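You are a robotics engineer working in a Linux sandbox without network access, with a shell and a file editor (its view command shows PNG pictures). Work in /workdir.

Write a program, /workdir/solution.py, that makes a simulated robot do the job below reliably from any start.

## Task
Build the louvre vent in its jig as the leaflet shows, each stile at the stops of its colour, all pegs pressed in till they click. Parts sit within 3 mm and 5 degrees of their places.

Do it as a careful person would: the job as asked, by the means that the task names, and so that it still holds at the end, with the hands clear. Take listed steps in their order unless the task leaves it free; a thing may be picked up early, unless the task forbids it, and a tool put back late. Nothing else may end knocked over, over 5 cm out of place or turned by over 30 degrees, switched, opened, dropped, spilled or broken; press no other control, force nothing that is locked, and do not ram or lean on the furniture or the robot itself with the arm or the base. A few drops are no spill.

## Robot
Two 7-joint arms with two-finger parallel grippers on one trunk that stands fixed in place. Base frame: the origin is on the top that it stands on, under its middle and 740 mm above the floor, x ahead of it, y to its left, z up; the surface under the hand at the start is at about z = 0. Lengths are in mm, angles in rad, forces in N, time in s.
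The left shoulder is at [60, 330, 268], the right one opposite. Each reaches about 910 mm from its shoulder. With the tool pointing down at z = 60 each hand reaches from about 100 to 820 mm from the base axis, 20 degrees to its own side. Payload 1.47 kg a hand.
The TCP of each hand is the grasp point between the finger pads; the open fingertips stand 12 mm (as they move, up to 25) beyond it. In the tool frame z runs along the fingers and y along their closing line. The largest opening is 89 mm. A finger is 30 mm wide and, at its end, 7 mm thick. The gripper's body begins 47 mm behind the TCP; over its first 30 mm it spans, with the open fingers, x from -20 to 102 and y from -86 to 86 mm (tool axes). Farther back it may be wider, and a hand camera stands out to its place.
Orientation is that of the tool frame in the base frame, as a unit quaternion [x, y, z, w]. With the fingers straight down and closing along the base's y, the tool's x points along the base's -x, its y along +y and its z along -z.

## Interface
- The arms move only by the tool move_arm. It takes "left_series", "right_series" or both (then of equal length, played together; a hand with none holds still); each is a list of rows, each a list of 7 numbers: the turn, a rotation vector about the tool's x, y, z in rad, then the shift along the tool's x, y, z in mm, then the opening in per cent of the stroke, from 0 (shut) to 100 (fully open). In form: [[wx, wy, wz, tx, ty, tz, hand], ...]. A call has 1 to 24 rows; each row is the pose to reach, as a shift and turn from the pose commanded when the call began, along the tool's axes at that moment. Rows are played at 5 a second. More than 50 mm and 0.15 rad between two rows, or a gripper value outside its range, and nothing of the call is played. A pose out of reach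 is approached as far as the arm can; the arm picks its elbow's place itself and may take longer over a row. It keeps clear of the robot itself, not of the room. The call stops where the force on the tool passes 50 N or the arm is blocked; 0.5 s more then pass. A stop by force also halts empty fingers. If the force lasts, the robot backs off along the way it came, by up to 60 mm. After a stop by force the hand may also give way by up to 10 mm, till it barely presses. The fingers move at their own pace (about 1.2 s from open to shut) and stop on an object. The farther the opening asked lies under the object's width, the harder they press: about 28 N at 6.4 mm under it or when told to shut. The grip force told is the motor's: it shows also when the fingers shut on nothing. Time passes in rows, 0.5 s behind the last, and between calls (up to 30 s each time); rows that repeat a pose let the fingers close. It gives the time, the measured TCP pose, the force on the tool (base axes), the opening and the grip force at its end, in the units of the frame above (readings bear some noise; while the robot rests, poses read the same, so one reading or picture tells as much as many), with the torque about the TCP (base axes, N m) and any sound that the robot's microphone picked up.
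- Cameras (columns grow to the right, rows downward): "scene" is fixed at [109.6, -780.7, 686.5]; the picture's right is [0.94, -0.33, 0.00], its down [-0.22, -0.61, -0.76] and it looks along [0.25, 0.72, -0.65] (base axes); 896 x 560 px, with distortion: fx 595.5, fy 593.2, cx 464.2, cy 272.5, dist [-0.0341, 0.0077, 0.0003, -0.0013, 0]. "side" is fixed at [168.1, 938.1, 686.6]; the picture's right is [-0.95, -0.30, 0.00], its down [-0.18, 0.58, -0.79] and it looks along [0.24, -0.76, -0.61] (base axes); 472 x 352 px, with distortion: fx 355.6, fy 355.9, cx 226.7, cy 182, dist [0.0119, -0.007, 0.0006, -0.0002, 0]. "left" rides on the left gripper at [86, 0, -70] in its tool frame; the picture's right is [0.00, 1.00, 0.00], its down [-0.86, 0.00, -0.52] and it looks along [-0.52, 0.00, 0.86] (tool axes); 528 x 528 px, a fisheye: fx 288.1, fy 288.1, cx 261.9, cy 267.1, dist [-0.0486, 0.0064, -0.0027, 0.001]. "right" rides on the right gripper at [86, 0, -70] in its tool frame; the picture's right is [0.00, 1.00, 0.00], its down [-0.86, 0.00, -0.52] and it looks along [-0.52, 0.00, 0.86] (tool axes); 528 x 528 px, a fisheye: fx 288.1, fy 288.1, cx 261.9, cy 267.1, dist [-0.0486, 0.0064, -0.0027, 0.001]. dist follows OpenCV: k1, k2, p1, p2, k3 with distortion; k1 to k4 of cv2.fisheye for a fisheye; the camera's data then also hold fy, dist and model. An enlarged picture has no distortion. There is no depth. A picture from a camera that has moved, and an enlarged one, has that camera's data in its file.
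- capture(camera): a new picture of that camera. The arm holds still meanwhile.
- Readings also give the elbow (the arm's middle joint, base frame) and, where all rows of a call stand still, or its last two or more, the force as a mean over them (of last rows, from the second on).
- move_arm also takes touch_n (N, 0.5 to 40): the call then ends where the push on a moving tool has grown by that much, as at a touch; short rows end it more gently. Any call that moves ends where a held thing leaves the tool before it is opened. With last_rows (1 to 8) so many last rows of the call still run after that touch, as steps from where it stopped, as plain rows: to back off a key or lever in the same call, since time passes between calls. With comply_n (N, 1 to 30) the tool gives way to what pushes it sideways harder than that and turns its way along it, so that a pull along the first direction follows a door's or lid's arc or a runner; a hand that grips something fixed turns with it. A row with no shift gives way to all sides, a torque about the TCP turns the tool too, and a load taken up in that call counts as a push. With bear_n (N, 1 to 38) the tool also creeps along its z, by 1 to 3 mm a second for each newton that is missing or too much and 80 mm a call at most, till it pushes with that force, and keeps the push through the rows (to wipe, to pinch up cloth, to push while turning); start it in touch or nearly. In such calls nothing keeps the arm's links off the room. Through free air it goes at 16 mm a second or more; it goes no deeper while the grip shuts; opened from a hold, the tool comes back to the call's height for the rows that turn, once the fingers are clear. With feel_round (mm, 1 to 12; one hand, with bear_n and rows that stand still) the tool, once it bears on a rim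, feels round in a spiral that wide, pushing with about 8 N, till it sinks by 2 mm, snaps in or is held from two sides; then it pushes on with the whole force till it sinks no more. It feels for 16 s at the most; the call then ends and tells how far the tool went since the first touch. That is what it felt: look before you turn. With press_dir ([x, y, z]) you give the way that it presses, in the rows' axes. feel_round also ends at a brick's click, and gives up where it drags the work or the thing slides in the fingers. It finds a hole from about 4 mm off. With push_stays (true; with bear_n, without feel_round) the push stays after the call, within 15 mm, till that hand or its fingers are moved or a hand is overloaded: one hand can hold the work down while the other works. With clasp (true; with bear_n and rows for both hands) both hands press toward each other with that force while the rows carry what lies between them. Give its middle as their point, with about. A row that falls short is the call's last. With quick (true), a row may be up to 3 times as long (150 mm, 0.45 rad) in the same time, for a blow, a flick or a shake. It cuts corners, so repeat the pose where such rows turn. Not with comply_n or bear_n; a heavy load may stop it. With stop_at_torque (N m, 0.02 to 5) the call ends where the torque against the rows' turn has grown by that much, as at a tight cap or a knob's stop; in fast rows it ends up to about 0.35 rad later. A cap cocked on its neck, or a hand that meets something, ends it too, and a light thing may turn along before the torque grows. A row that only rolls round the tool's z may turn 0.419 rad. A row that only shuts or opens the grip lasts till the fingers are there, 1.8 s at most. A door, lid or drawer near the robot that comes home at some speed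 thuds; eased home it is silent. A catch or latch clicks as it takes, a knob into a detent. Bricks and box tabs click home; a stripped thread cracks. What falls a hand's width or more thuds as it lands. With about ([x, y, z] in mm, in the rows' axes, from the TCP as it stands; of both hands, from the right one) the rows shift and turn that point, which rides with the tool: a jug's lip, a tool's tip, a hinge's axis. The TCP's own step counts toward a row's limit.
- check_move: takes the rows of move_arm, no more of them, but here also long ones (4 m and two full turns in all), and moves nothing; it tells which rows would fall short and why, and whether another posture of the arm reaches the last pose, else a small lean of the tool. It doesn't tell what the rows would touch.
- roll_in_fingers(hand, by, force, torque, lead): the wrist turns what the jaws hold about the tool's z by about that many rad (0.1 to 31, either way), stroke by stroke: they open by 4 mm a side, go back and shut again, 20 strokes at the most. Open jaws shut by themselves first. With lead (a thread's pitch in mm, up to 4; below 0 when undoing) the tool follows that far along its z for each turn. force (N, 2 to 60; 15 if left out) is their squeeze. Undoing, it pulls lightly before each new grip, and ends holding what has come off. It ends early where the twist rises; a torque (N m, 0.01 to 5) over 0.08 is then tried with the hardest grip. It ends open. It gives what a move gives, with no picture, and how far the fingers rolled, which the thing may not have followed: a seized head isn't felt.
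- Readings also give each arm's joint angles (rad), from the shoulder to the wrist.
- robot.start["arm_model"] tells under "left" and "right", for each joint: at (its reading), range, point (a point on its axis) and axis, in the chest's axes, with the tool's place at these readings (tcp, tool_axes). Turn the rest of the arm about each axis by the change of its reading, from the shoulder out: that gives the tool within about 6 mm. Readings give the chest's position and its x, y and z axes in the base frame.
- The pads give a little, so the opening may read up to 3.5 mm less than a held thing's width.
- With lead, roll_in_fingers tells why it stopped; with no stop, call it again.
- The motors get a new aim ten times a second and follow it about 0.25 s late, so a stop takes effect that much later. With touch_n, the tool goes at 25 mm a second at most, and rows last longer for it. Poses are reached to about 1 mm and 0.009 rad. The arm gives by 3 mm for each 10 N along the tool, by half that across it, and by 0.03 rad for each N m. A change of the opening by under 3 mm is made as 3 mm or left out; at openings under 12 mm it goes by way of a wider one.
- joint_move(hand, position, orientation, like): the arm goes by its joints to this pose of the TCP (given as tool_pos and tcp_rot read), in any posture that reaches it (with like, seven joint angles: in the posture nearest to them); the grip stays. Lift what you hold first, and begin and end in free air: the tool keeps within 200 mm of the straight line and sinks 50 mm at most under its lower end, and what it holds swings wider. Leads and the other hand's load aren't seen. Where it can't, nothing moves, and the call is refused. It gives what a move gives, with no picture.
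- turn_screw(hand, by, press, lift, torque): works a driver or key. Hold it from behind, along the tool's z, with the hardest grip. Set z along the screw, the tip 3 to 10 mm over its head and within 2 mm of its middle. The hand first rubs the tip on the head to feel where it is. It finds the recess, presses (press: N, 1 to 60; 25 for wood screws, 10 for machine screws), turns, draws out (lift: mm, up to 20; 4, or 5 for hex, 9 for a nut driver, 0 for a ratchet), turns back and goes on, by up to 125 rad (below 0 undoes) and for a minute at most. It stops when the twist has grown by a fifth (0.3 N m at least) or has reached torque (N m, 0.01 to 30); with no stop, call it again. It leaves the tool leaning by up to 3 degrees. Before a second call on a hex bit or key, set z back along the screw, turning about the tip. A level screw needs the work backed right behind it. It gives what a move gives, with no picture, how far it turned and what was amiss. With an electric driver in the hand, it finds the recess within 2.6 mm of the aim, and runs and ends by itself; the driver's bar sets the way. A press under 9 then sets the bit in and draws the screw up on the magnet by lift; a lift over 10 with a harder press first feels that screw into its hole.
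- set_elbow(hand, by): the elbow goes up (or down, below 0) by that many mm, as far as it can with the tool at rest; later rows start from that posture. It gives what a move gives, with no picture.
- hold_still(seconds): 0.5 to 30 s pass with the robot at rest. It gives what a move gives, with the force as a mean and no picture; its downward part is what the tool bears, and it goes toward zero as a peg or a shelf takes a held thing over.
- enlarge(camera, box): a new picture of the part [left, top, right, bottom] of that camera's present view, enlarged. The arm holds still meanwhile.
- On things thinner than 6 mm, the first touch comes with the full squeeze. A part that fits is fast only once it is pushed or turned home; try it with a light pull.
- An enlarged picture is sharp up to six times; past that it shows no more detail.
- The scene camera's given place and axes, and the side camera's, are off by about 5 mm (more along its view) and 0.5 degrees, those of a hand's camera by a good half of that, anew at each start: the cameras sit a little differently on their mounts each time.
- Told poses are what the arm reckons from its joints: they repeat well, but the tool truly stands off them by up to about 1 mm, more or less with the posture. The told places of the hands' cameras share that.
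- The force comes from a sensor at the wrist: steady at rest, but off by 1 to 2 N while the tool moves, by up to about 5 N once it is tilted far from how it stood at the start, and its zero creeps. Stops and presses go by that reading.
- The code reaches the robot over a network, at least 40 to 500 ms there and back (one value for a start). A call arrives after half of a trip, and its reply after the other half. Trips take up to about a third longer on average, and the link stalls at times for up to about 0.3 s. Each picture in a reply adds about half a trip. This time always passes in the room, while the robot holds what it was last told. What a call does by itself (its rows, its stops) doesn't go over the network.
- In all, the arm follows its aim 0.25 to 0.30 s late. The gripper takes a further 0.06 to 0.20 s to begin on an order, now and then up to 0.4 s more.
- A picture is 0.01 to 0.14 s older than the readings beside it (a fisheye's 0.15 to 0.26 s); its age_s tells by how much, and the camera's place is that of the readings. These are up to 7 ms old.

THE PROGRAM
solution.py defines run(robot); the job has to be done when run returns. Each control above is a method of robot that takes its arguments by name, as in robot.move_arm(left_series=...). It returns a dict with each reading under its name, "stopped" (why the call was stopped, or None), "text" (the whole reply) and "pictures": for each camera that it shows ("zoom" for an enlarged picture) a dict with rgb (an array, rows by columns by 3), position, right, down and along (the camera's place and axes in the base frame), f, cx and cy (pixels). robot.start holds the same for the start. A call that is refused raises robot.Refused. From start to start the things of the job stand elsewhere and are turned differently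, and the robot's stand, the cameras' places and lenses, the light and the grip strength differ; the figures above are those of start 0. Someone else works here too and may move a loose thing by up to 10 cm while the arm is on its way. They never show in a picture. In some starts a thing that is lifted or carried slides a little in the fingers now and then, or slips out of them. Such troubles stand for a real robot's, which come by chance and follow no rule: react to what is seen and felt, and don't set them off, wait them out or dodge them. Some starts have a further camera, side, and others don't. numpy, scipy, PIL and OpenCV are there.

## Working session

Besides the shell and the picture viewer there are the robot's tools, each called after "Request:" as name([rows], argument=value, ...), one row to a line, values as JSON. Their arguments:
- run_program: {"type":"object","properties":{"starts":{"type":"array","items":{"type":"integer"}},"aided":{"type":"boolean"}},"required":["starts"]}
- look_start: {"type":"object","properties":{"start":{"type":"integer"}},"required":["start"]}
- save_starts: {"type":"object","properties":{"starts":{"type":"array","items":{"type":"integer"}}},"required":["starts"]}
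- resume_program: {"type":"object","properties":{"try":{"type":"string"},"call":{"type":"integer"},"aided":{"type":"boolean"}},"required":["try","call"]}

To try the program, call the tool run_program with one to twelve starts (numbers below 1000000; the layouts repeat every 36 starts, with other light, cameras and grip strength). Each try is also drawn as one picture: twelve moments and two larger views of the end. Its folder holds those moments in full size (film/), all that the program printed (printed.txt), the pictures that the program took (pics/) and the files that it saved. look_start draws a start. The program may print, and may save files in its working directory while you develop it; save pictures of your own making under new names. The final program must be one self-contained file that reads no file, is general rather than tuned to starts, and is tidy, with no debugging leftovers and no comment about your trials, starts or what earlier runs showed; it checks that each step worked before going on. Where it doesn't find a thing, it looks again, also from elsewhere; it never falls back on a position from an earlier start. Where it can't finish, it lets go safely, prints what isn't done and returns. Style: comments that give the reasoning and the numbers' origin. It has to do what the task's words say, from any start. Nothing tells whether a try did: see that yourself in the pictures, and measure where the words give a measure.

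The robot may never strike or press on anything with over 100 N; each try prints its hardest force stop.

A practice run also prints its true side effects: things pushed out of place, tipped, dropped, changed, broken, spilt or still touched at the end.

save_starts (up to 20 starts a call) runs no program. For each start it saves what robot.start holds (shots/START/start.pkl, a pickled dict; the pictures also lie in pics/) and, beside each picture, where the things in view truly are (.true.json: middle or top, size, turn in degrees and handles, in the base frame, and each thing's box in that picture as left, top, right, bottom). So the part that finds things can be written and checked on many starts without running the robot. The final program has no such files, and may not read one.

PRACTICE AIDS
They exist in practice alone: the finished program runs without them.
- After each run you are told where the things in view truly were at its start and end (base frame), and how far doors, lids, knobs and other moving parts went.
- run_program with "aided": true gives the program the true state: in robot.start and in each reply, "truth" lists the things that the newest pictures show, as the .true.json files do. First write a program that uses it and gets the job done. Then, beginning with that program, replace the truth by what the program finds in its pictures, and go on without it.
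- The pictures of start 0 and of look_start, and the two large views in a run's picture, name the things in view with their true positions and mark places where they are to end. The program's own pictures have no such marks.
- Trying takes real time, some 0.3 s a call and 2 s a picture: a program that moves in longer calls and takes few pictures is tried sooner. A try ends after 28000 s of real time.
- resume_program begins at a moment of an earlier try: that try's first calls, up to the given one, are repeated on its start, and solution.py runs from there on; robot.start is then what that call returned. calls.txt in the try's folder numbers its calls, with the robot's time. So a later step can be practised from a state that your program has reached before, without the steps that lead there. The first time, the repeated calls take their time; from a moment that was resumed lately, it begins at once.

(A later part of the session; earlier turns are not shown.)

View /tmp/a.png

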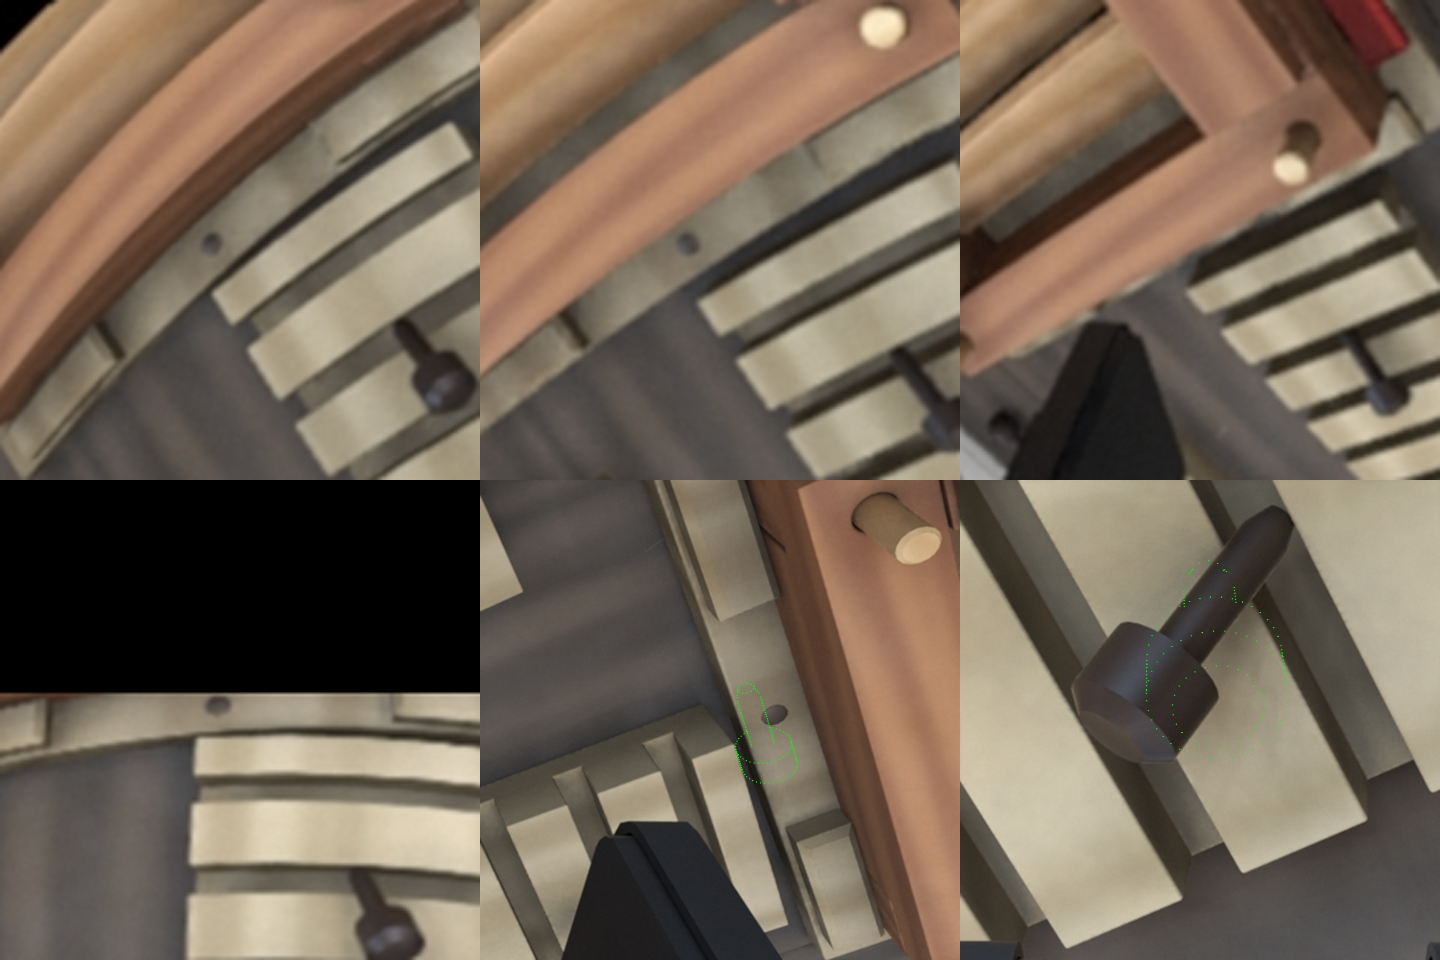

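```bash
cd /workdir && sed -n 20,156p src/b0_shape.py && cat dev/sub.py && grep -n "hand_boxes" src/*.py | cut -c1-140
```

```text
    nearest = np.full(len(points), np.inf)
    for middle, half in boxes:
        out = np.abs(apply(inv(middle), points)) - half
        nearest = np.minimum(nearest, np.linalg.norm(np.maximum(out, 0), axis=1) + np.minimum(out.max(1), 0))
    return nearest


class Shape:
    """A rigid thing: points along its edges, patches of known colour and the boxes it fills."""

    axis = EX       # its long direction

    def __init__(self, name, symmetric=False):
        self.name = name
        self.symmetric = symmetric      # the same after half a turn about its z
        self.points, self.tangents = np.zeros((0, 3)), np.zeros((0, 3))
        self.patches, self.boxes, self.holes = [], [], []
        self.plain = np.zeros((0, 2, 3))    # pairs of points on one face, with no edge between them

    def add(self, points, tangents):
        self.points = np.vstack([self.points, points])
        self.tangents = np.vstack([self.tangents, np.broadcast_to(tangents, points.shape)])

    def line(self, start, end, pitch=3.0):
        start, end = np.array(start, float), np.array(end, float)
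        count = max(2, round(np.linalg.norm(end - start) / pitch))
        self.add(start + np.outer((np.arange(count) + 0.5) / count, end - start), unit(end - start))

    def rectangle(self, x0, x1, y0, y1, z, pitch=3.0):
        corners = [(x0, y0, z), (x1, y0, z), (x1, y1, z), (x0, y1, z)]
        for start, end in zip(corners, corners[1:] + corners[:1]):
            self.line(start, end, pitch)

    def ring(self, x, y, z, radius, count=20):
        angles = np.arange(count) * 2 * np.pi / count
        out = np.c_[np.cos(angles), np.sin(angles), 0 * angles]
        self.add((x, y, z) + radius * out, np.cross(EZ, out))

    def hole(self, x, y, z, radius):
        self.holes.append((x, y, z))
        self.ring(x, y, z, radius)
        self.patch("dark", x - 1, x + 1, y - 1, y + 1, z)

    def cuboid(self, x0, x1, y0, y1, z0, z1):
        self.rectangle(x0, x1, y0, y1, z0)
        self.rectangle(x0, x1, y0, y1, z1)
        for x, y in itertools.product((x0, x1), (y0, y1)):
            self.line((x, y, z0), (x, y, z1))
        self.solid(x0, x1, y0, y1, z0, z1)

    def patch(self, colour, x0, x1, y0, y1, z):
        self.patches.append((colour, lattice(box(x0, x1, y0, y1, z, z), 14)))

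    def flanks(self, colour, x, y, z0, z1):
        """Patches on both long sides. They show when the thing has fallen over."""
        self.patches += [(colour, lattice(box(-x, x, side, side, z0, z1), 14)) for side in (-y, y)]

    def plain_strip(self, x0, x1, y, z):
        pairs = [[(x, y, z), (x + 3, y, z)] for x in range(x0, x1 - 2, 2)]
        self.plain = np.vstack([self.plain, pairs])

    def solid(self, x0, x1, y0, y1, z0, z1):
        self.boxes.append(box(x0, x1, y0, y1, z0, z1))

    def solids(self, place, grow=0.0):
        return [(place @ middle, half + grow) for middle, half in self.boxes]

    def body(self, pitch):
        return np.vstack([lattice(one, pitch) for one in self.boxes])

    def lowest(self, place):
        return apply(place, self.body(1e4))[:, 2].min()

    def skin(self):
        """Points all over its surface, to measure distances from."""
        points = self.body(4.0 if self.radius < 170 else 10.0)
        return points[distances(points, self.boxes) > -0.01]

    def radius(self):
        return np.linalg.norm(self.body(1e4), axis=1).max()

    def middle(self):
        corners = self.body(1e4)
        return (corners.min(0) + corners.max(0)) / 2

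    def edges(self, eye):
        """The edge points, with their tangents, that an eye sees (all in the shape's frame)."""
        # The boxes are shrunk a little, or each would hide its own edges.
        shown = ~hidden(self.points, eye, self.solids(np.eye(4), -0.25))
        return self.points[shown], self.tangents[shown]


class Peg(Shape):
    """A round thing along z, from (z, radius) pairs. Its outline depends on where the eye is."""

    axis = EZ

    def __init__(self, name, profile, rims, colour):
        super().__init__(name, symmetric=True)
        self.profile = np.array(profile, float)
        self.length, self.width = self.profile[-1, 0], 2 * self.profile[:, 1].max()
        self.rims, self.colour = rims, colour
        for (z0, r0), (z1, r1) in zip(profile, profile[1:]):
            if z1 > z0:
                radius = 0.85 * max(r0, r1)     # a square post that the round one nearly covers
                self.solid(-radius, radius, -radius, radius, z0, z1)
                heights = np.arange(z0 + 2, z1 - 1, 3.0)
                if len(heights) > 2:
                    self.patches.append((colour, np.outer(heights, EZ)))

    def lowest(self, place):
        return place[2, 3] + (self.profile @ (place[2, 2], -np.hypot(*place[2, :2]))).min()

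    def edges(self, eye):
        outline = Shape(self.name)
        bearing, distance = np.arctan2(eye[1], eye[0]), max(np.hypot(eye[0], eye[1]), 1e-6)
        for (z0, r0), (z1, r1) in zip(self.profile, self.profile[1:]):
            if z1 > z0:
                # Sight lines graze a cone where its radius, carried on to the eye's level, is
                # the eye's distance from the axis times the cosine of the angle round it.
                cosine = (r0 + (r1 - r0) * (eye[2] - z0) / (z1 - z0)) / distance
                for side in (-1, 1) if abs(cosine) < 1 else ():
                    angle = bearing + side * np.arccos(cosine)
                    out = np.array([np.cos(angle), np.sin(angle), 0])
                    outline.line(r0 * out + z0 * EZ, r1 * out + z1 * EZ, 1.0)
        for z, radius in self.profile[self.rims]:
            outline.ring(0, 0, z, radius, round(5 * radius))
        rays = outline.points[:, None] + unit(eye - outline.points)[:, None] * np.arange(0.5, 50)[:, None]
        radii = np.interp(rays[..., 2], *self.profile.T, left=0, right=0)
        shown = ~(np.hypot(rays[..., 0], rays[..., 1]) < radii - 0.2).any(1)
        return outline.points[shown], outline.tangents[shown]


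# The jig's frame is the frame of the whole job: its origin is on the bench under the middle of
def sub(f,*pairs):
    f=f if f[0]=='/' else '/workdir/'+f
    s=open(f).read()
    for a,b in zip(pairs[::2],pairs[1::2]):
        assert s.count(a)==1,(f,a,s.count(a)); s=s.replace(a,b)
    open(f,'w').write(s)
src/b0_shape.py:326:def hand_boxes(gap):
src/b0_shape.py:341:    return np.vstack([lattice(one, 1e4) for one in hand_boxes(gap)[:2]])
src/e_arm.py:230:        fingers = [(self.tool @ middle, half + 1.0) for middle, half in hand_boxes(self.gap)[:7]]
src/f_bench.py:111:        boxes = [*hand_boxes(gap), *load]
src/g_steps.py:104:                and distances(apply(inv(tools[0]), peg.skin), hand_boxes(width + spare)).min() > 1):
src/g_steps.py:128:                and distances(apply(inv(tool) @ thing.place, shape.skin), hand_boxes(1)).min() > -1):
```

```bash
cd /workdir && wc -l src/*.py && cat src/a_head.py src/b0_shape.py
```

```text
    98 src/a_head.py
   341 src/b0_shape.py
   181 src/c_vision.py
   142 src/d_find.py
   243 src/e_arm.py
   647 src/f_bench.py
   927 src/g_steps.py
    12 src/h_run.py
  2591 total
"""Builds the louvre vent in its jig."""
import contextlib
import functools
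import itertools
from collections import Counter, namedtuple

import cv2
import numpy as np
from scipy import ndimage, optimize
from scipy.spatial.transform import Rotation

# ---------------------------------------------------------------------------------------------
# Poses: 4 x 4 matrices in mm, in the base frame unless said otherwise
# ---------------------------------------------------------------------------------------------

EX, EY, EZ = np.eye(3)


def pose(position=(0, 0, 0), rotation=np.eye(3)):
    matrix = np.eye(4)
    matrix[:3, :3] = rotation
    matrix[:3, 3] = position
    return matrix


def shift(x=0.0, y=0.0, z=0.0):
    return pose((x, y, z))


def turn(axis, angle=1.0):
    return pose(rotation=cv2.Rodrigues(np.asarray(axis, float) * angle)[0])


def flat(x, y, z, yaw):
    return shift(x, y, z) @ turn(EZ, yaw)


def inv(matrix):
    return np.linalg.inv(matrix)


def apply(matrix, points):
    return np.asarray(points, float) @ matrix[:3, :3].T + matrix[:3, 3]


def rotvec(matrix):
    return Rotation.from_matrix(matrix[:3, :3]).as_rotvec()


def from_six(six):
    """The pose of a rotation vector and a shift, in the order of a row of move_arm."""
    return shift(*six[3:]) @ turn(six[:3])


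def to_six(matrix):
    return np.r_[rotvec(matrix), matrix[:3, 3]]


def yaw_of(matrix):
    return np.arctan2(matrix[1, 0], matrix[0, 0])


def wrap(angle):
    return (angle + np.pi) % (2 * np.pi) - np.pi


def unit(vector):
    return vector / np.maximum(np.linalg.norm(vector, axis=-1, keepdims=True), 1e-9)


def apart(a, b):
    return np.linalg.norm(a[:3, 3] - b[:3, 3])


def angle_apart(a, b):
    return np.linalg.norm(rotvec(inv(a) @ b))


def distinct(poses):
    """The poses without those that only repeat the one before."""
    return poses[:1] + [b for a, b in zip(poses, poses[1:]) if not np.allclose(a, b, atol=0.02)]


DOWN = turn(EY, np.pi)          # the tool with its fingers down and its camera toward -x
HALF_TURN = turn(EZ, np.pi)


class Trouble(Exception):
    """A step did not work."""


class Stuck(Exception):
    """There is nothing left to try."""


class Gone(Trouble):
    """A thing was moved, or it fell. That is no fault of the arm or the grip that was chosen."""


# ---------------------------------------------------------------------------------------------
# The shapes of the kit and of the hand. Sizes were measured in enlarged pictures of them.
# ---------------------------------------------------------------------------------------------

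def box(x0, x1, y0, y1, z0, z1):
    """A box as its middle's pose and its half sizes."""
    low, high = np.array([x0, y0, z0], float), np.array([x1, y1, z1], float)
    return pose((low + high) / 2), np.abs(high - low) / 2


def lattice(one_box, pitch):
    middle, half = one_box
    axes = [np.linspace(-size, size, int(np.ceil(2 * size / pitch)) + 1) for size in half]
    return apply(middle, np.stack(np.meshgrid(*axes), -1).reshape(-1, 3))


def distances(points, boxes):
    """How far each point is from the nearest of the boxes; below 0 inside one."""
    nearest = np.full(len(points), np.inf)
    for middle, half in boxes:
        out = np.abs(apply(inv(middle), points)) - half
        nearest = np.minimum(nearest, np.linalg.norm(np.maximum(out, 0), axis=1) + np.minimum(out.max(1), 0))
    return nearest


class Shape:
    """A rigid thing: points along its edges, patches of known colour and the boxes it fills."""

    axis = EX       # its long direction

    def __init__(self, name, symmetric=False):
        self.name = name
        self.symmetric = symmetric      # the same after half a turn about its z
        self.points, self.tangents = np.zeros((0, 3)), np.zeros((0, 3))
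        self.patches, self.boxes, self.holes = [], [], []
        self.plain = np.zeros((0, 2, 3))    # pairs of points on one face, with no edge between them

    def add(self, points, tangents):
        self.points = np.vstack([self.points, points])
        self.tangents = np.vstack([self.tangents, np.broadcast_to(tangents, points.shape)])

    def line(self, start, end, pitch=3.0):
        start, end = np.array(start, float), np.array(end, float)
        count = max(2, round(np.linalg.norm(end - start) / pitch))
        self.add(start + np.outer((np.arange(count) + 0.5) / count, end - start), unit(end - start))

    def rectangle(self, x0, x1, y0, y1, z, pitch=3.0):
        corners = [(x0, y0, z), (x1, y0, z), (x1, y1, z), (x0, y1, z)]
        for start, end in zip(corners, corners[1:] + corners[:1]):
            self.line(start, end, pitch)

    def ring(self, x, y, z, radius, count=20):
        angles = np.arange(count) * 2 * np.pi / count
        out = np.c_[np.cos(angles), np.sin(angles), 0 * angles]
        self.add((x, y, z) + radius * out, np.cross(EZ, out))

    def hole(self, x, y, z, radius):
        self.holes.append((x, y, z))
        self.ring(x, y, z, radius)
        self.patch("dark", x - 1, x + 1, y - 1, y + 1, z)

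    def cuboid(self, x0, x1, y0, y1, z0, z1):
        self.rectangle(x0, x1, y0, y1, z0)
        self.rectangle(x0, x1, y0, y1, z1)
        for x, y in itertools.product((x0, x1), (y0, y1)):
            self.line((x, y, z0), (x, y, z1))
        self.solid(x0, x1, y0, y1, z0, z1)

    def patch(self, colour, x0, x1, y0, y1, z):
        self.patches.append((colour, lattice(box(x0, x1, y0, y1, z, z), 14)))

    def flanks(self, colour, x, y, z0, z1):
        """Patches on both long sides. They show when the thing has fallen over."""
        self.patches += [(colour, lattice(box(-x, x, side, side, z0, z1), 14)) for side in (-y, y)]

    def plain_strip(self, x0, x1, y, z):
        pairs = [[(x, y, z), (x + 3, y, z)] for x in range(x0, x1 - 2, 2)]
        self.plain = np.vstack([self.plain, pairs])

    def solid(self, x0, x1, y0, y1, z0, z1):
        self.boxes.append(box(x0, x1, y0, y1, z0, z1))

    def solids(self, place, grow=0.0):
        return [(place @ middle, half + grow) for middle, half in self.boxes]

    def body(self, pitch):
        return np.vstack([lattice(one, pitch) for one in self.boxes])

    def lowest(self, place):
        return apply(place, self.body(1e4))[:, 2].min()

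    def skin(self):
        """Points all over its surface, to measure distances from."""
        points = self.body(4.0 if self.radius < 170 else 10.0)
        return points[distances(points, self.boxes) > -0.01]

    def radius(self):
        return np.linalg.norm(self.body(1e4), axis=1).max()

    def middle(self):
        corners = self.body(1e4)
        return (corners.min(0) + corners.max(0)) / 2

    def edges(self, eye):
        """The edge points, with their tangents, that an eye sees (all in the shape's frame)."""
        # The boxes are shrunk a little, or each would hide its own edges.
        shown = ~hidden(self.points, eye, self.solids(np.eye(4), -0.25))
        return self.points[shown], self.tangents[shown]


class Peg(Shape):
    """A round thing along z, from (z, radius) pairs. Its outline depends on where the eye is."""

    axis = EZ

    def __init__(self, name, profile, rims, colour):
        super().__init__(name, symmetric=True)
        self.profile = np.array(profile, float)
        self.length, self.width = self.profile[-1, 0], 2 * self.profile[:, 1].max()
        self.rims, self.colour = rims, colour
        for (z0, r0), (z1, r1) in zip(profile, profile[1:]):
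            if z1 > z0:
                radius = 0.85 * max(r0, r1)     # a square post that the round one nearly covers
                self.solid(-radius, radius, -radius, radius, z0, z1)
                heights = np.arange(z0 + 2, z1 - 1, 3.0)
                if len(heights) > 2:
                    self.patches.append((colour, np.outer(heights, EZ)))

    def lowest(self, place):
        return place[2, 3] + (self.profile @ (place[2, 2], -np.hypot(*place[2, :2]))).min()

    def edges(self, eye):
        outline = Shape(self.name)
        bearing, distance = np.arctan2(eye[1], eye[0]), max(np.hypot(eye[0], eye[1]), 1e-6)
        for (z0, r0), (z1, r1) in zip(self.profile, self.profile[1:]):
            if z1 > z0:
                # Sight lines graze a cone where its radius, carried on to the eye's level, is
                # the eye's distance from the axis times the cosine of the angle round it.
                cosine = (r0 + (r1 - r0) * (eye[2] - z0) / (z1 - z0)) / distance
                for side in (-1, 1) if abs(cosine) < 1 else ():
                    angle = bearing + side * np.arccos(cosine)
                    out = np.array([np.cos(angle), np.sin(angle), 0])
                    outline.line(r0 * out + z0 * EZ, r1 * out + z1 * EZ, 1.0)
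        for z, radius in self.profile[self.rims]:
            outline.ring(0, 0, z, radius, round(5 * radius))
        rays = outline.points[:, None] + unit(eye - outline.points)[:, None] * np.arange(0.5, 50)[:, None]
        radii = np.interp(rays[..., 2], *self.profile.T, left=0, right=0)
        shown = ~(np.hypot(rays[..., 0], rays[..., 1]) < radii - 0.2).any(1)
        return outline.points[shown], outline.tangents[shown]


# The jig's frame is the frame of the whole job: its origin is on the bench under the middle of
# the plate, x points from the red stops to the blue ones, z up.
PLATE = 12.0                    # the plate's thickness
FRAME_TOP = PLATE + 40          # the top of stiles and rails in the jig
STILE_X, RAIL_Y = 91.0, 117.0   # middles of the stiles and the rails; the corner holes are there
BUTTON_Y = 54.0                 # the button pegs' holes, along a stile
GROOVE_PITCH, GROOVE_MOUTH = 36.0, 19.0     # a groove's mouth lies that far beyond its pitch mark
GROOVE_WIDTH, GROOVE_LENGTH = 8.9, 49.5     # the grooves slant by 45 degrees
BLOCK_TOP, BLOCK_FLOOR = 20.0, 8.0          # the peg block's top and the floor of its holes
LEAFLET_FOOT = 190.0                        # how far the leaflet's foot plate reaches back
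BLOCK_HOLES = (-51.0, -17.0, 17.0, 51.0)    # along it; wide ones at y = 18, narrow ones at -18


def make_jig():
    jig = Shape("jig")
    jig.rectangle(-125, 125, -152, 152, PLATE)
    jig.solid(-125, 125, -152, 152, 0, PLATE)
    for a in (-1, 1):
        jig.ring(116 * a, 0, PLATE, 3.75)
        jig.ring(0, 142 * a, PLATE, 3.75)
        for b in (-1, 1):
            jig.patch("blue" if a > 0 else "red", 113 * a, 118 * a, 68 * b, 112 * b, PLATE + 10)
            for x0, x1, y0, y1, height in ((107.5, 123.5, 60, 120, 10), (50, 110, 132.5, 150.2, 10),
                                           (55, 74.5, 65 - 5 * b, 79 - 5 * b, 6)):
                for inset, z in ((0, 0), (0, height - 2.5), (2.5, height)):     # chamfered stops
                    corners = (a * (x0 + inset), a * (x1 - inset), b * (y0 + inset), b * (y1 - inset))
                    jig.rectangle(*corners, PLATE + z, 4.0)
                    if z:
                        jig.solid(*corners, PLATE, PLATE + z)
    return jig


def make_stile(colour, grooved):
    """x along it, the way the grooves rise; grooved is the sign of y on the grooves' side."""
    stile = Shape(colour + " stile")
    stile.rectangle(-101.5, 101.5, -16, 16, 40)
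    stile.rectangle(-132, 132, -16, 16, 0)
    stile.solid(-101.5, 101.5, -16, 16, 0, 40)
    stile.solid(-132, 132, -16, 16, 0, 20)
    stile.rectangle(-30, 30, -2 * grooved, -12 * grooved, 40)
    stile.patch(colour, -25, 25, -6 * grooved, -8 * grooved, 40)
    stile.flanks("brown", 110, 16, 4, 14)
    stile.patch("brown", -100, 100, -8, 8, 0)
    stile.plain_strip(-45, 45, 0, 0)
    stile.plain_strip(-80, 80, -16 * grooved, 20)
    for a in (-1, 1):
        stile.rectangle(101.5 * a, 132 * a, -16, 16, 20)
        stile.hole(BUTTON_Y * a, 0, 40, 3.55)
        stile.hole(RAIL_Y * a, 0, 20, 5.15)
        stile.patch("brown", 66 * a, 96 * a, -10 * grooved, 2 * grooved, 40)
        for b in (-16, 16):
            stile.line((132 * a, b, 0), (132 * a, b, 20))
            stile.line((101.5 * a, b, 20), (101.5 * a, b, 40))
    down, across = unit(np.array([[-1.0, 0, -1], [1, 0, -1]]))
    for k in range(-2, 3):
        mouth = np.array([k * GROOVE_PITCH + GROOVE_MOUTH, 16 * grooved, 40])
        lips = [mouth + a * GROOVE_WIDTH / 2 ** 0.5 * EX for a in (-1, 1)]
        ends = [mouth + GROOVE_LENGTH * down + a * GROOVE_WIDTH / 2 * across for a in (-1, 1)]
        floor = -8 * grooved * EY
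        stile.line(lips[0] + floor, lips[1] + floor, 2)
        for lip, end in zip(lips, ends):
            stile.line(lip, lip + floor, 2)
            stile.line(lip, end, 4)
    return stile


def make_rail():
    rail = Shape("rail", symmetric=True)
    rail.cuboid(-107, 107, -15, 15, 20, 40)
    rail.cuboid(-74.6, 74.6, -15, 15, 0, 20)
    # The two halves are of one piece: no edge runs between them.
    real = (rail.points[:, 2] != 20) | (np.abs(rail.points[:, 0]) > 74.5)
    rail.points, rail.tangents = rail.points[real], rail.tangents[real]
    rail.flanks("brown", 68, 15, 6, 26)
    rail.patch("brown", -68, 68, -8, 8, 0)
    for a in (-1, 1):
        rail.hole(STILE_X * a, 0, 40, 5.15)
        rail.patch("brown", 5 * a, 78 * a, -8, 8, 40)
    return rail


def make_bead():
    bead = Shape("cover bead", symmetric=True)
    bead.cuboid(-100, 100, -16, 16, 0, 12)
    bead.patch("brown", -40, 40, -9, 9, 12)
    for a in (-1, 1):
        bead.hole(BUTTON_Y * a, 0, 12, 3.8)
        bead.patch("brown", 66 * a, 94 * a, -9, 9, 12)
    return bead


class Slat(Shape):
    """x along it, y through it, z across its width, from its middle. Its edges are rounded."""

    HALF, ROUNDING = np.array([82.0, 4, 22]), 1.0

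    def __init__(self):
        super().__init__("slat", symmetric=True)
        self.cuboid(-82, 82, -4, 4, -22, 22)
        for x in (-82, 82):     # seen edge-on, only its ends tell where it is along and across
            self.line((x, -2.5, 22), (x, 2.5, 22), 0.25)
        for x in (-52, 0, 52):
            self.patch("pale", x - 24, x + 24, 0, 0, 22)
        self.flanks("pale", 74, 4, -15, 9)
        for x, (y, z) in itertools.product((-80, 65), ((0, 22), (-4, 12), (4, 12))):
            self.plain_strip(x, x + 15, y, z)

    def edges(self, eye):
        # A rounded edge shows where the sight line grazes it, or at its middle between two
        # faces that are both in sight.
        points, tangents = super().edges(eye)
        out = np.sign(points) * (np.abs(points) > self.HALF - 1e-6)
        facing = out * (eye - points)
        grazing = np.abs(facing).sum(1, keepdims=True) - np.abs(facing)
        normals = unit(out * np.where((facing < 0).any(1, keepdims=True), grazing, 1))
        return points + self.ROUNDING * (normals - out), tangents


def make_block():
    block = Shape("peg block")
    block.cuboid(-69, 69, -36, 36, 0, BLOCK_TOP)
    block.patch("tan", -60, 60, -30, -8, BLOCK_TOP)
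    for x in BLOCK_HOLES:
        block.ring(x, -18, BLOCK_TOP, 4.1)
        block.ring(x, 18, BLOCK_TOP, 5.7)
    return block


def make_leaflet():
    """From the middle of its lower edge, x toward its back: an A3 board that leans by 30 degrees."""
    leaflet, lean = Shape("leaflet"), turn(EY, np.pi / 6)
    leaflet.line((0, -210, 0), (0, 210, 0), 6.0)
    for y in (-210, 210):
        leaflet.line((0, y, 0), apply(lean, (0, y, 297)), 4.0)
        leaflet.patch("bench", -8, 8, y * 1.06, y * 1.12, 0)
        leaflet.patch("white", 8, 14, y * 0.8, y * 0.94, 0)
    leaflet.patch("white", 5, 5, -180, 180, 0)
    leaflet.patch("bench", -8, -8, -180, 180, 0)
    middle, half = box(0, 8, -210, 210, 0, 297)
    leaflet.boxes.append((lean @ middle, half))
    leaflet.solid(0, LEAFLET_FOOT, -210, 210, 0, 4)
    leaflet.solid(100, LEAFLET_FOOT, -140, 140, 0, 160)     # its prop
    return leaflet


JIG, RAIL, BEAD, SLAT, BLOCK = make_jig(), make_rail(), make_bead(), Slat(), make_block()
LEAFLET = make_leaflet()
RACK = Shape("rack")                        # x along the slats that stand in it
RACK.solid(-45, 45, -78, 78, 0, 22)
POST = Shape("post")                        # an arm's foot, or the camera's pole between them
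POST.solid(-62, 62, -45, 45, 0, 340)
POST.solid(-45, 45, -62, 62, 0, 340)
RED_STILE, BLUE_STILE = make_stile("red", 1), make_stile("blue", -1)
CORNER_PEG = Peg("corner peg", [(0, 3.5), (4, 5), (53, 5), (54, 4.2)], [0, 3], "pale")
BUTTON_PEG = Peg("button peg", [(0, 2.25), (4.3, 3.3), (26, 3.3), (26, 8), (35.6, 8), (38.4, 5.1)],
                 [0, 3, 4, 5], "black")

PEG_THROUGH = {CORNER_PEG: 20.0, BUTTON_PEG: 12.0}     # how deep a peg is in when it meets the stile,
PEG_DEPTH = {CORNER_PEG: 36.0, BUTTON_PEG: 26.0}       # and once it has clicked; the last 11 mm are tight

CAMERA_AT = np.array([86.0, 0, -70])        # a hand camera in the tool's frame
FISHEYE_RIM = 1.02                          # beyond this radius, in focal lengths, all is black
FULL_GAP = 88.8


def fingertip(gap):
    """How far the fingertips stand beyond the TCP: they swing on 55 mm links, from 12 when open."""
    return np.sqrt(55 ** 2 - (35.5 - (FULL_GAP - gap) / 2) ** 2) - 30


def hand_boxes(gap):
    """The hand in the tool's frame: fingers (the first four boxes), links, camera, plug, body, wrist."""
    tip, half = fingertip(gap), gap / 2
    boxes = [box(-15, 15, a * half, a * (half + 7), tip - 38, tip) for a in (-1, 1)]
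    boxes += [box(-10, 10, a * half, a * (half + 14), tip - 50, tip - 11) for a in (-1, 1)]
    boxes += [box(-20, 20, a * half, a * (half + 26), -47, tip - 38) for a in (-1, 1)]
    reach = max(half + 42, 58)
    boxes += [box(-22, 22, -reach, reach, -77, -46), box(38, 104, -23, 23, -122, -45),
              box(-68, -39, -26, 26, -150, -78)]
    # Body and wrist are round: each is two boxes that cross.
    return boxes + [box(-x, x, -y, y, z0, z1) for x, y, z0, z1 in (
        (42, 30, -160, -68), (29, 57, -160, -68), (52, 32, -300, -160), (32, 52, -300, -160))]


def finger_corners(gap):
    return np.vstack([lattice(one, 1e4) for one in hand_boxes(gap)[:2]])
```

```bash
cd /workdir && cat src/e_arm.py
```

```text
# ---------------------------------------------------------------------------------------------
# One arm. It takes and gives poses in the jig's frame, once it has been told where that is.
# ---------------------------------------------------------------------------------------------

class Arm:
    WRIST = 220.0       # the wrist lies about this far behind the TCP
    GIVE = np.array([0.15, 0.15, 0.3])      # mm for each newton, along the tool's axes

    def __init__(self, robot, side):
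        self.robot, self.side = robot, side
        self.origin, self.mount = np.eye(4), np.eye(4)
        self.clicks = 0
        self.read(robot.start)
        self.aim, self.trust, self.opening = self.told, 1, self.gap
        chest = pose(robot.start["chest position"], np.array(robot.start["chest axes"]).T)
        model = robot.start["arm_model"][side]
        self.told_shoulder = apply(chest, model["point"][1])
        self.told_neighbour = apply(chest, robot.start["arm_model"]["left" if side == "right" else "right"]["point"][1])
        self.sense = float(np.sign(model["axis"][0][2]))        # one arm is the other's mirror image
        picture = robot.start["pictures"][side]
        self.tint = bench_tint(picture["rgb"])
        self.first_view = self.view_of(picture)
        self.camera = inv(self.told) @ self.first_view.told
        self.load = self.grip = None        # the thing in the fingers, and the tool's pose in it
        self.width = 0.0                    # what the opening read when it was gripped
        self.taken_from = None

    def read(self, reply):
        def reading(name):
            return np.array(reply[f"{self.side}_{name}"], float)

        self.told = pose(reading("tool_pos"), Rotation.from_quat(reading("tcp_rot")).as_matrix())
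        self.force, self.gap, self.elbow = reading("force"), float(reading("finger_gap")), reading("elbow")
        self.joints = reading("joint angles")
        self.stopped, self.fell_short = reply["stopped"], "out of reach" in reply["text"]
        self.clicks += any(sound in str(reply.get("heard")) for sound in ("snap", "click"))

    @property
    def tool(self):
        return inv(self.origin) @ self.told

    @property
    def aimed(self):
        return inv(self.origin) @ self.aim

    @property
    def shoulder(self):
        return apply(inv(self.origin), self.told_shoulder)

    def posture(self, tool):
        """The tool's lean, its yaw, the last joint's twist, and the wrist as seen from the shoulder.

        The last joint ends where the camera points back at the shoulder, so the yaw is counted
        on from the opposite side: a way between two such yaws never passes that end.
        """
        fingers = tool[:3, 2]
        lean = unit(np.cross(-EZ, fingers)) * np.arccos(np.clip(-fingers[2], -1, 1))
        wrist = tool[:3, 3] - self.WRIST * fingers - self.shoulder
        outward = np.arctan2(wrist[1], wrist[0]) - np.pi
        twist = wrap(yaw_of(turn(-lean) @ tool @ DOWN) - outward)
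        return lean, outward + twist, twist, wrist

    def cramp(self, tool):
        """By how many mm a pose lies too near the shoulder; below 0 if it does not.

        check_move finds an upright tool in reach from about 190 mm off the shoulder. But once the
        wrist's bending joint (by the arm's model, 247 mm behind the TCP and 76 mm aside) is within
        168 mm of it, the elbow is bent to its end and swings far out. An arm that stands well to
        the jig's right has furniture there.
        """
        fingers = tool[:3, 2]
        behind = tool[:3, 3] - 247 * fingers - self.shoulder
        joint = behind - 76 * unit(behind - fingers * (fingers @ behind))
        folded = 168 - np.linalg.norm(np.maximum(joint, (-np.inf, -np.inf, 0)))
        return max(172 - np.hypot(*self.posture(tool)[3][:2]), folded if self.hemmed else -np.inf)

    @property
    def hemmed(self):
        return self.shoulder[1] < -200

    def strain(self, tool):
        """How awkward a pose is: 0 in the middle of the arm's ranges, infinite well outside."""
        _, _, twist, wrist = self.posture(tool)
        cramp, far = self.cramp(tool), np.linalg.norm(wrist)
        spot = apply(self.origin, wrist + self.shoulder)[:2]
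        near = min(np.linalg.norm(spot - self.told_neighbour[:2]), np.linalg.norm(spot) + 70)
        # check_move finds an upright tool in reach up to about 710 mm off the shoulder. It keeps
        # the wrist some 200 mm from the other shoulder, and 130 from the pole between them.
        if cramp > 0 or far > 745 or abs(twist) > 2.9 or near < 200:
            return np.inf
        return (max(0, 78 + cramp) / 30 + max(0, 38 + cramp) / 10 + max(0, far - 520) / 50
                + max(0, abs(twist) - 2) * 3 + abs(twist) / 10 + max(0, 290 - near) / 20
                + max(0, tool[:3, 2] @ self.outward(tool) - 0.15) * 3)

    def outward(self, tool):
        return unit((tool[:3, 3] - self.shoulder) * (1, 1, 0))

    def drawn_in(self, tool):
        """The pose with the fingers no longer leaning away from the shoulder. Leaning that way they
        line up with the forearm, and a tool that is led round that line ends with its wrist flipped."""
        outward = self.outward(tool)
        angle = max(0, np.arctan2(tool[:3, 2] @ outward, -tool[2, 2]))
        drawn = pose(tool[:3, 3]) @ turn(np.cross(EZ, outward), angle) @ pose(rotation=tool[:3, :3])
        return drawn if self.strain(drawn) < np.inf else tool

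    def blend(self, start, end, part):
        """The pose that part of the way (0 to 1) from start to end."""
        (lean0, yaw0), (lean1, yaw1) = self.posture(start)[:2], self.posture(end)[:2]
        return (pose(start[:3, 3] + part * (end[:3, 3] - start[:3, 3])) @ turn(lean0 + part * (lean1 - lean0))
                @ turn(EZ, yaw0 + part * (yaw1 - yaw0)) @ DOWN)

    def between(self, poses, stride, swing):
        """Poses from the first to the last, by way of the others, at most stride mm and swing rad apart."""
        path = []
        for start, end in zip(poses, poses[1:]):
            (lean0, yaw0), (lean1, yaw1) = self.posture(start)[:2], self.posture(end)[:2]
            angle = np.hypot(np.linalg.norm(lean1 - lean0) * 1.3, yaw1 - yaw0)
            count = int(np.ceil(max(apart(start, end) / stride, angle / swing, 1)))
            path += [self.blend(start, end, (k + 1) / count) for k in range(count)]
        return path

    def rows(self, path):
        rows, last = [], np.zeros(3)
        for tool in path:
            spin, way = np.split(to_six(inv(self.aimed) @ tool), 2)
            # Past half a turn a rotation vector flips, and the arm would read that as turning back.
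            last = min(spin, spin - 2 * np.pi * unit(spin), key=lambda vector: np.linalg.norm(vector - last))
            rows.append([*last.tolist(), *way.tolist(), min(100.0, self.opening / FULL_GAP * 100)])
        return {self.side + "_series": rows}

    def detour(self, start, end):
        """Half way between two poses, but 380 mm from the shoulder: clear of the arm's own foot."""
        hub = self.blend(start, end, 0.5)
        out = hub[:2, 3] - self.shoulder[:2]
        return shift(*(380 * unit(out) - out)) @ hub

    def can_follow(self, poses):
        path = self.between([self.aimed, *poses], 2000, 1.2)
        try:
            return "fall short" not in self.robot.check_move(**self.rows(path))["text"]
        except self.robot.Refused:
            return False

    def reaches(self, poses):
        """Whether the arm gets to the first pose, straight or round about, and on through the others."""
        return self.can_follow(poses) or self.can_follow([self.detour(self.aimed, poses[0]), *poses])

    def move(self, *poses, opening=None, stride=40.0, **how):
        """Go through the poses. False if a touch, a force or the end of its reach stopped the arm."""
        self.opening = self.opening if opening is None else float(opening)
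        path = self.between([self.aimed, *poses], stride, 0.12)
        for first in range(0, len(path), 24):
            part = path[first:first + 24]
            self.read(self.robot.move_arm(**self.rows(part), **how))
            # Rows count from the last aim, which is not told. It is known as long as moves run
            # to their end; after a stop it is guessed from the pose and the force. Each pose
            # reached in free air then refines it: their mean evens out the joints' coarse steps.
            self.aim = self.origin @ part[-1]
            if self.stopped or "bear_n" in how:
                self.aim, self.trust = self.told @ shift(*(-self.GIVE * (self.force @ self.told[:3, :3]))), 0
            elif self.fell_short or (apart(self.aim, self.told) > 4 and np.linalg.norm(self.force) < 6):
                self.fell_short |= apart(self.aim, self.told) > 8
                self.aim, self.trust = self.told, 0
            elif np.linalg.norm(self.force) < 3 and not how:
                self.trust = min(self.trust + 1, 6)
                self.aim = self.aim @ from_six(to_six(inv(self.aim) @ self.told) / self.trust)
            if self.load and self.gap < self.width - 3:
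                raise Gone(f"the {self.load.shape.name} slipped out of the fingers")
            if self.stopped or self.fell_short:
                return False
        return True

    def set_gap(self, opening):
        self.move(self.aimed, opening=opening)

    def raise_elbow(self):
        """Turns of the tool drag the elbow aside and down, until joints come to their ends."""
        wrist = apply(self.told, (0, 0, -self.WRIST)) - self.told_shoulder
        elbow = self.elbow - self.told_shoulder
        aside = unit(np.cross(EZ, wrist)) @ unit(elbow - unit(wrist) * (unit(wrist) @ elbow))
        if abs(aside) > (0.25 if self.hemmed else 0.35):
            self.read(self.robot.set_elbow(hand=self.side, by=250))

    def sweep(self, *poses, opening=None):
        """A long move. A swinging arm leaves its elbow behind, where it may meet the room, so
        the elbow is raised each time the wrist has gone about half a radian round the shoulder,
        and every few rows where room is short."""
        path, part = self.between([self.aimed, *poses], 40, 0.12), []
        for tool in path:
            part.append(tool)
            start, end = self.posture(self.aimed)[3][:2], self.posture(tool)[3][:2]
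            swung = np.linalg.norm(end - start) > 0.45 * np.linalg.norm(start)
            if tool is path[-1] or swung or (self.hemmed and len(part) >= (4 if self.cramp(tool) > -60 else 8)):
                before = self.aimed
                if not self.move(*part, opening=opening):
                    if self.stopped:
                        trouble = Trouble(f"the {self.side} hand was stopped on its way: {self.stopped}")
                        self.move(before)
                        self.raise_elbow()
                        raise trouble
                    return
                self.raise_elbow()
                part = []

    @property
    def wound(self):
        """The upper arm has rolled over, the wrist has flipped, or the last joint is a turn off its
        reckoned twist. The joints then work near their ends."""
        return (abs(self.joints[2]) > 2 or abs(self.joints[4]) > 1.6 or self.joints[5] < 0
                or abs(self.joints[6] + self.sense * self.posture(self.tool)[2]) > 2.2)

    def roll_back(self):
        """Turn the last joint off its end. There, the tool's pose does not tell which of its ends that is."""
        beyond = self.joints[6] - np.clip(self.joints[6], -2, 2)
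        if beyond:
            path = [self.aimed @ turn(EZ, -self.sense * beyond * part) for part in np.linspace(0.125, 1, 8)]
            self.read(self.robot.move_arm(**self.rows(path)))
            self.aim, self.trust = self.told, 0

    def unwind(self):
        """Bring the joints to the middle of their ranges, with the tool where it is, high up."""
        _, _, twist, wrist = self.posture(self.tool)
        like = [self.sense * float(np.arctan2(wrist[1], wrist[0])), 0, 0, 2.0, 0, 1.5, -self.sense * float(twist)]
        self.read(self.robot.joint_move(hand=self.side, position=self.told[:3, 3].tolist(), like=like,
                                        orientation=Rotation.from_matrix(self.told[:3, :3]).as_quat().tolist()))
        self.aim, self.trust = self.told, 0

    def view_of(self, picture):
        fingers = [(self.tool @ middle, half + 1.0) for middle, half in hand_boxes(self.gap)[:7]]
        return View(picture, inv(self.origin), self.mount, fingers, self.tint)

    def look(self, points=None):
        """A new picture; an enlarged one of the points, if some are given."""
        if points is None:
            return self.view_of(self.robot.capture(camera=self.side)["pictures"][self.side])
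        pixels = self.first_view.project(apply(inv(self.tool @ self.camera), points))
        width = self.first_view.rgb.shape[1]
        half = np.clip(np.ptp(pixels, axis=0).max() / 2 + 15, width / 12, width / 3)
        middle = np.clip((pixels.min(0) + pixels.max(0)) / 2, half + 1, width - half - 1)
        frame = np.round(np.r_[middle - half, middle + half]).astype(int).tolist()
        return self.view_of(self.robot.enlarge(camera=self.side, box=frame)["pictures"]["zoom"])
```

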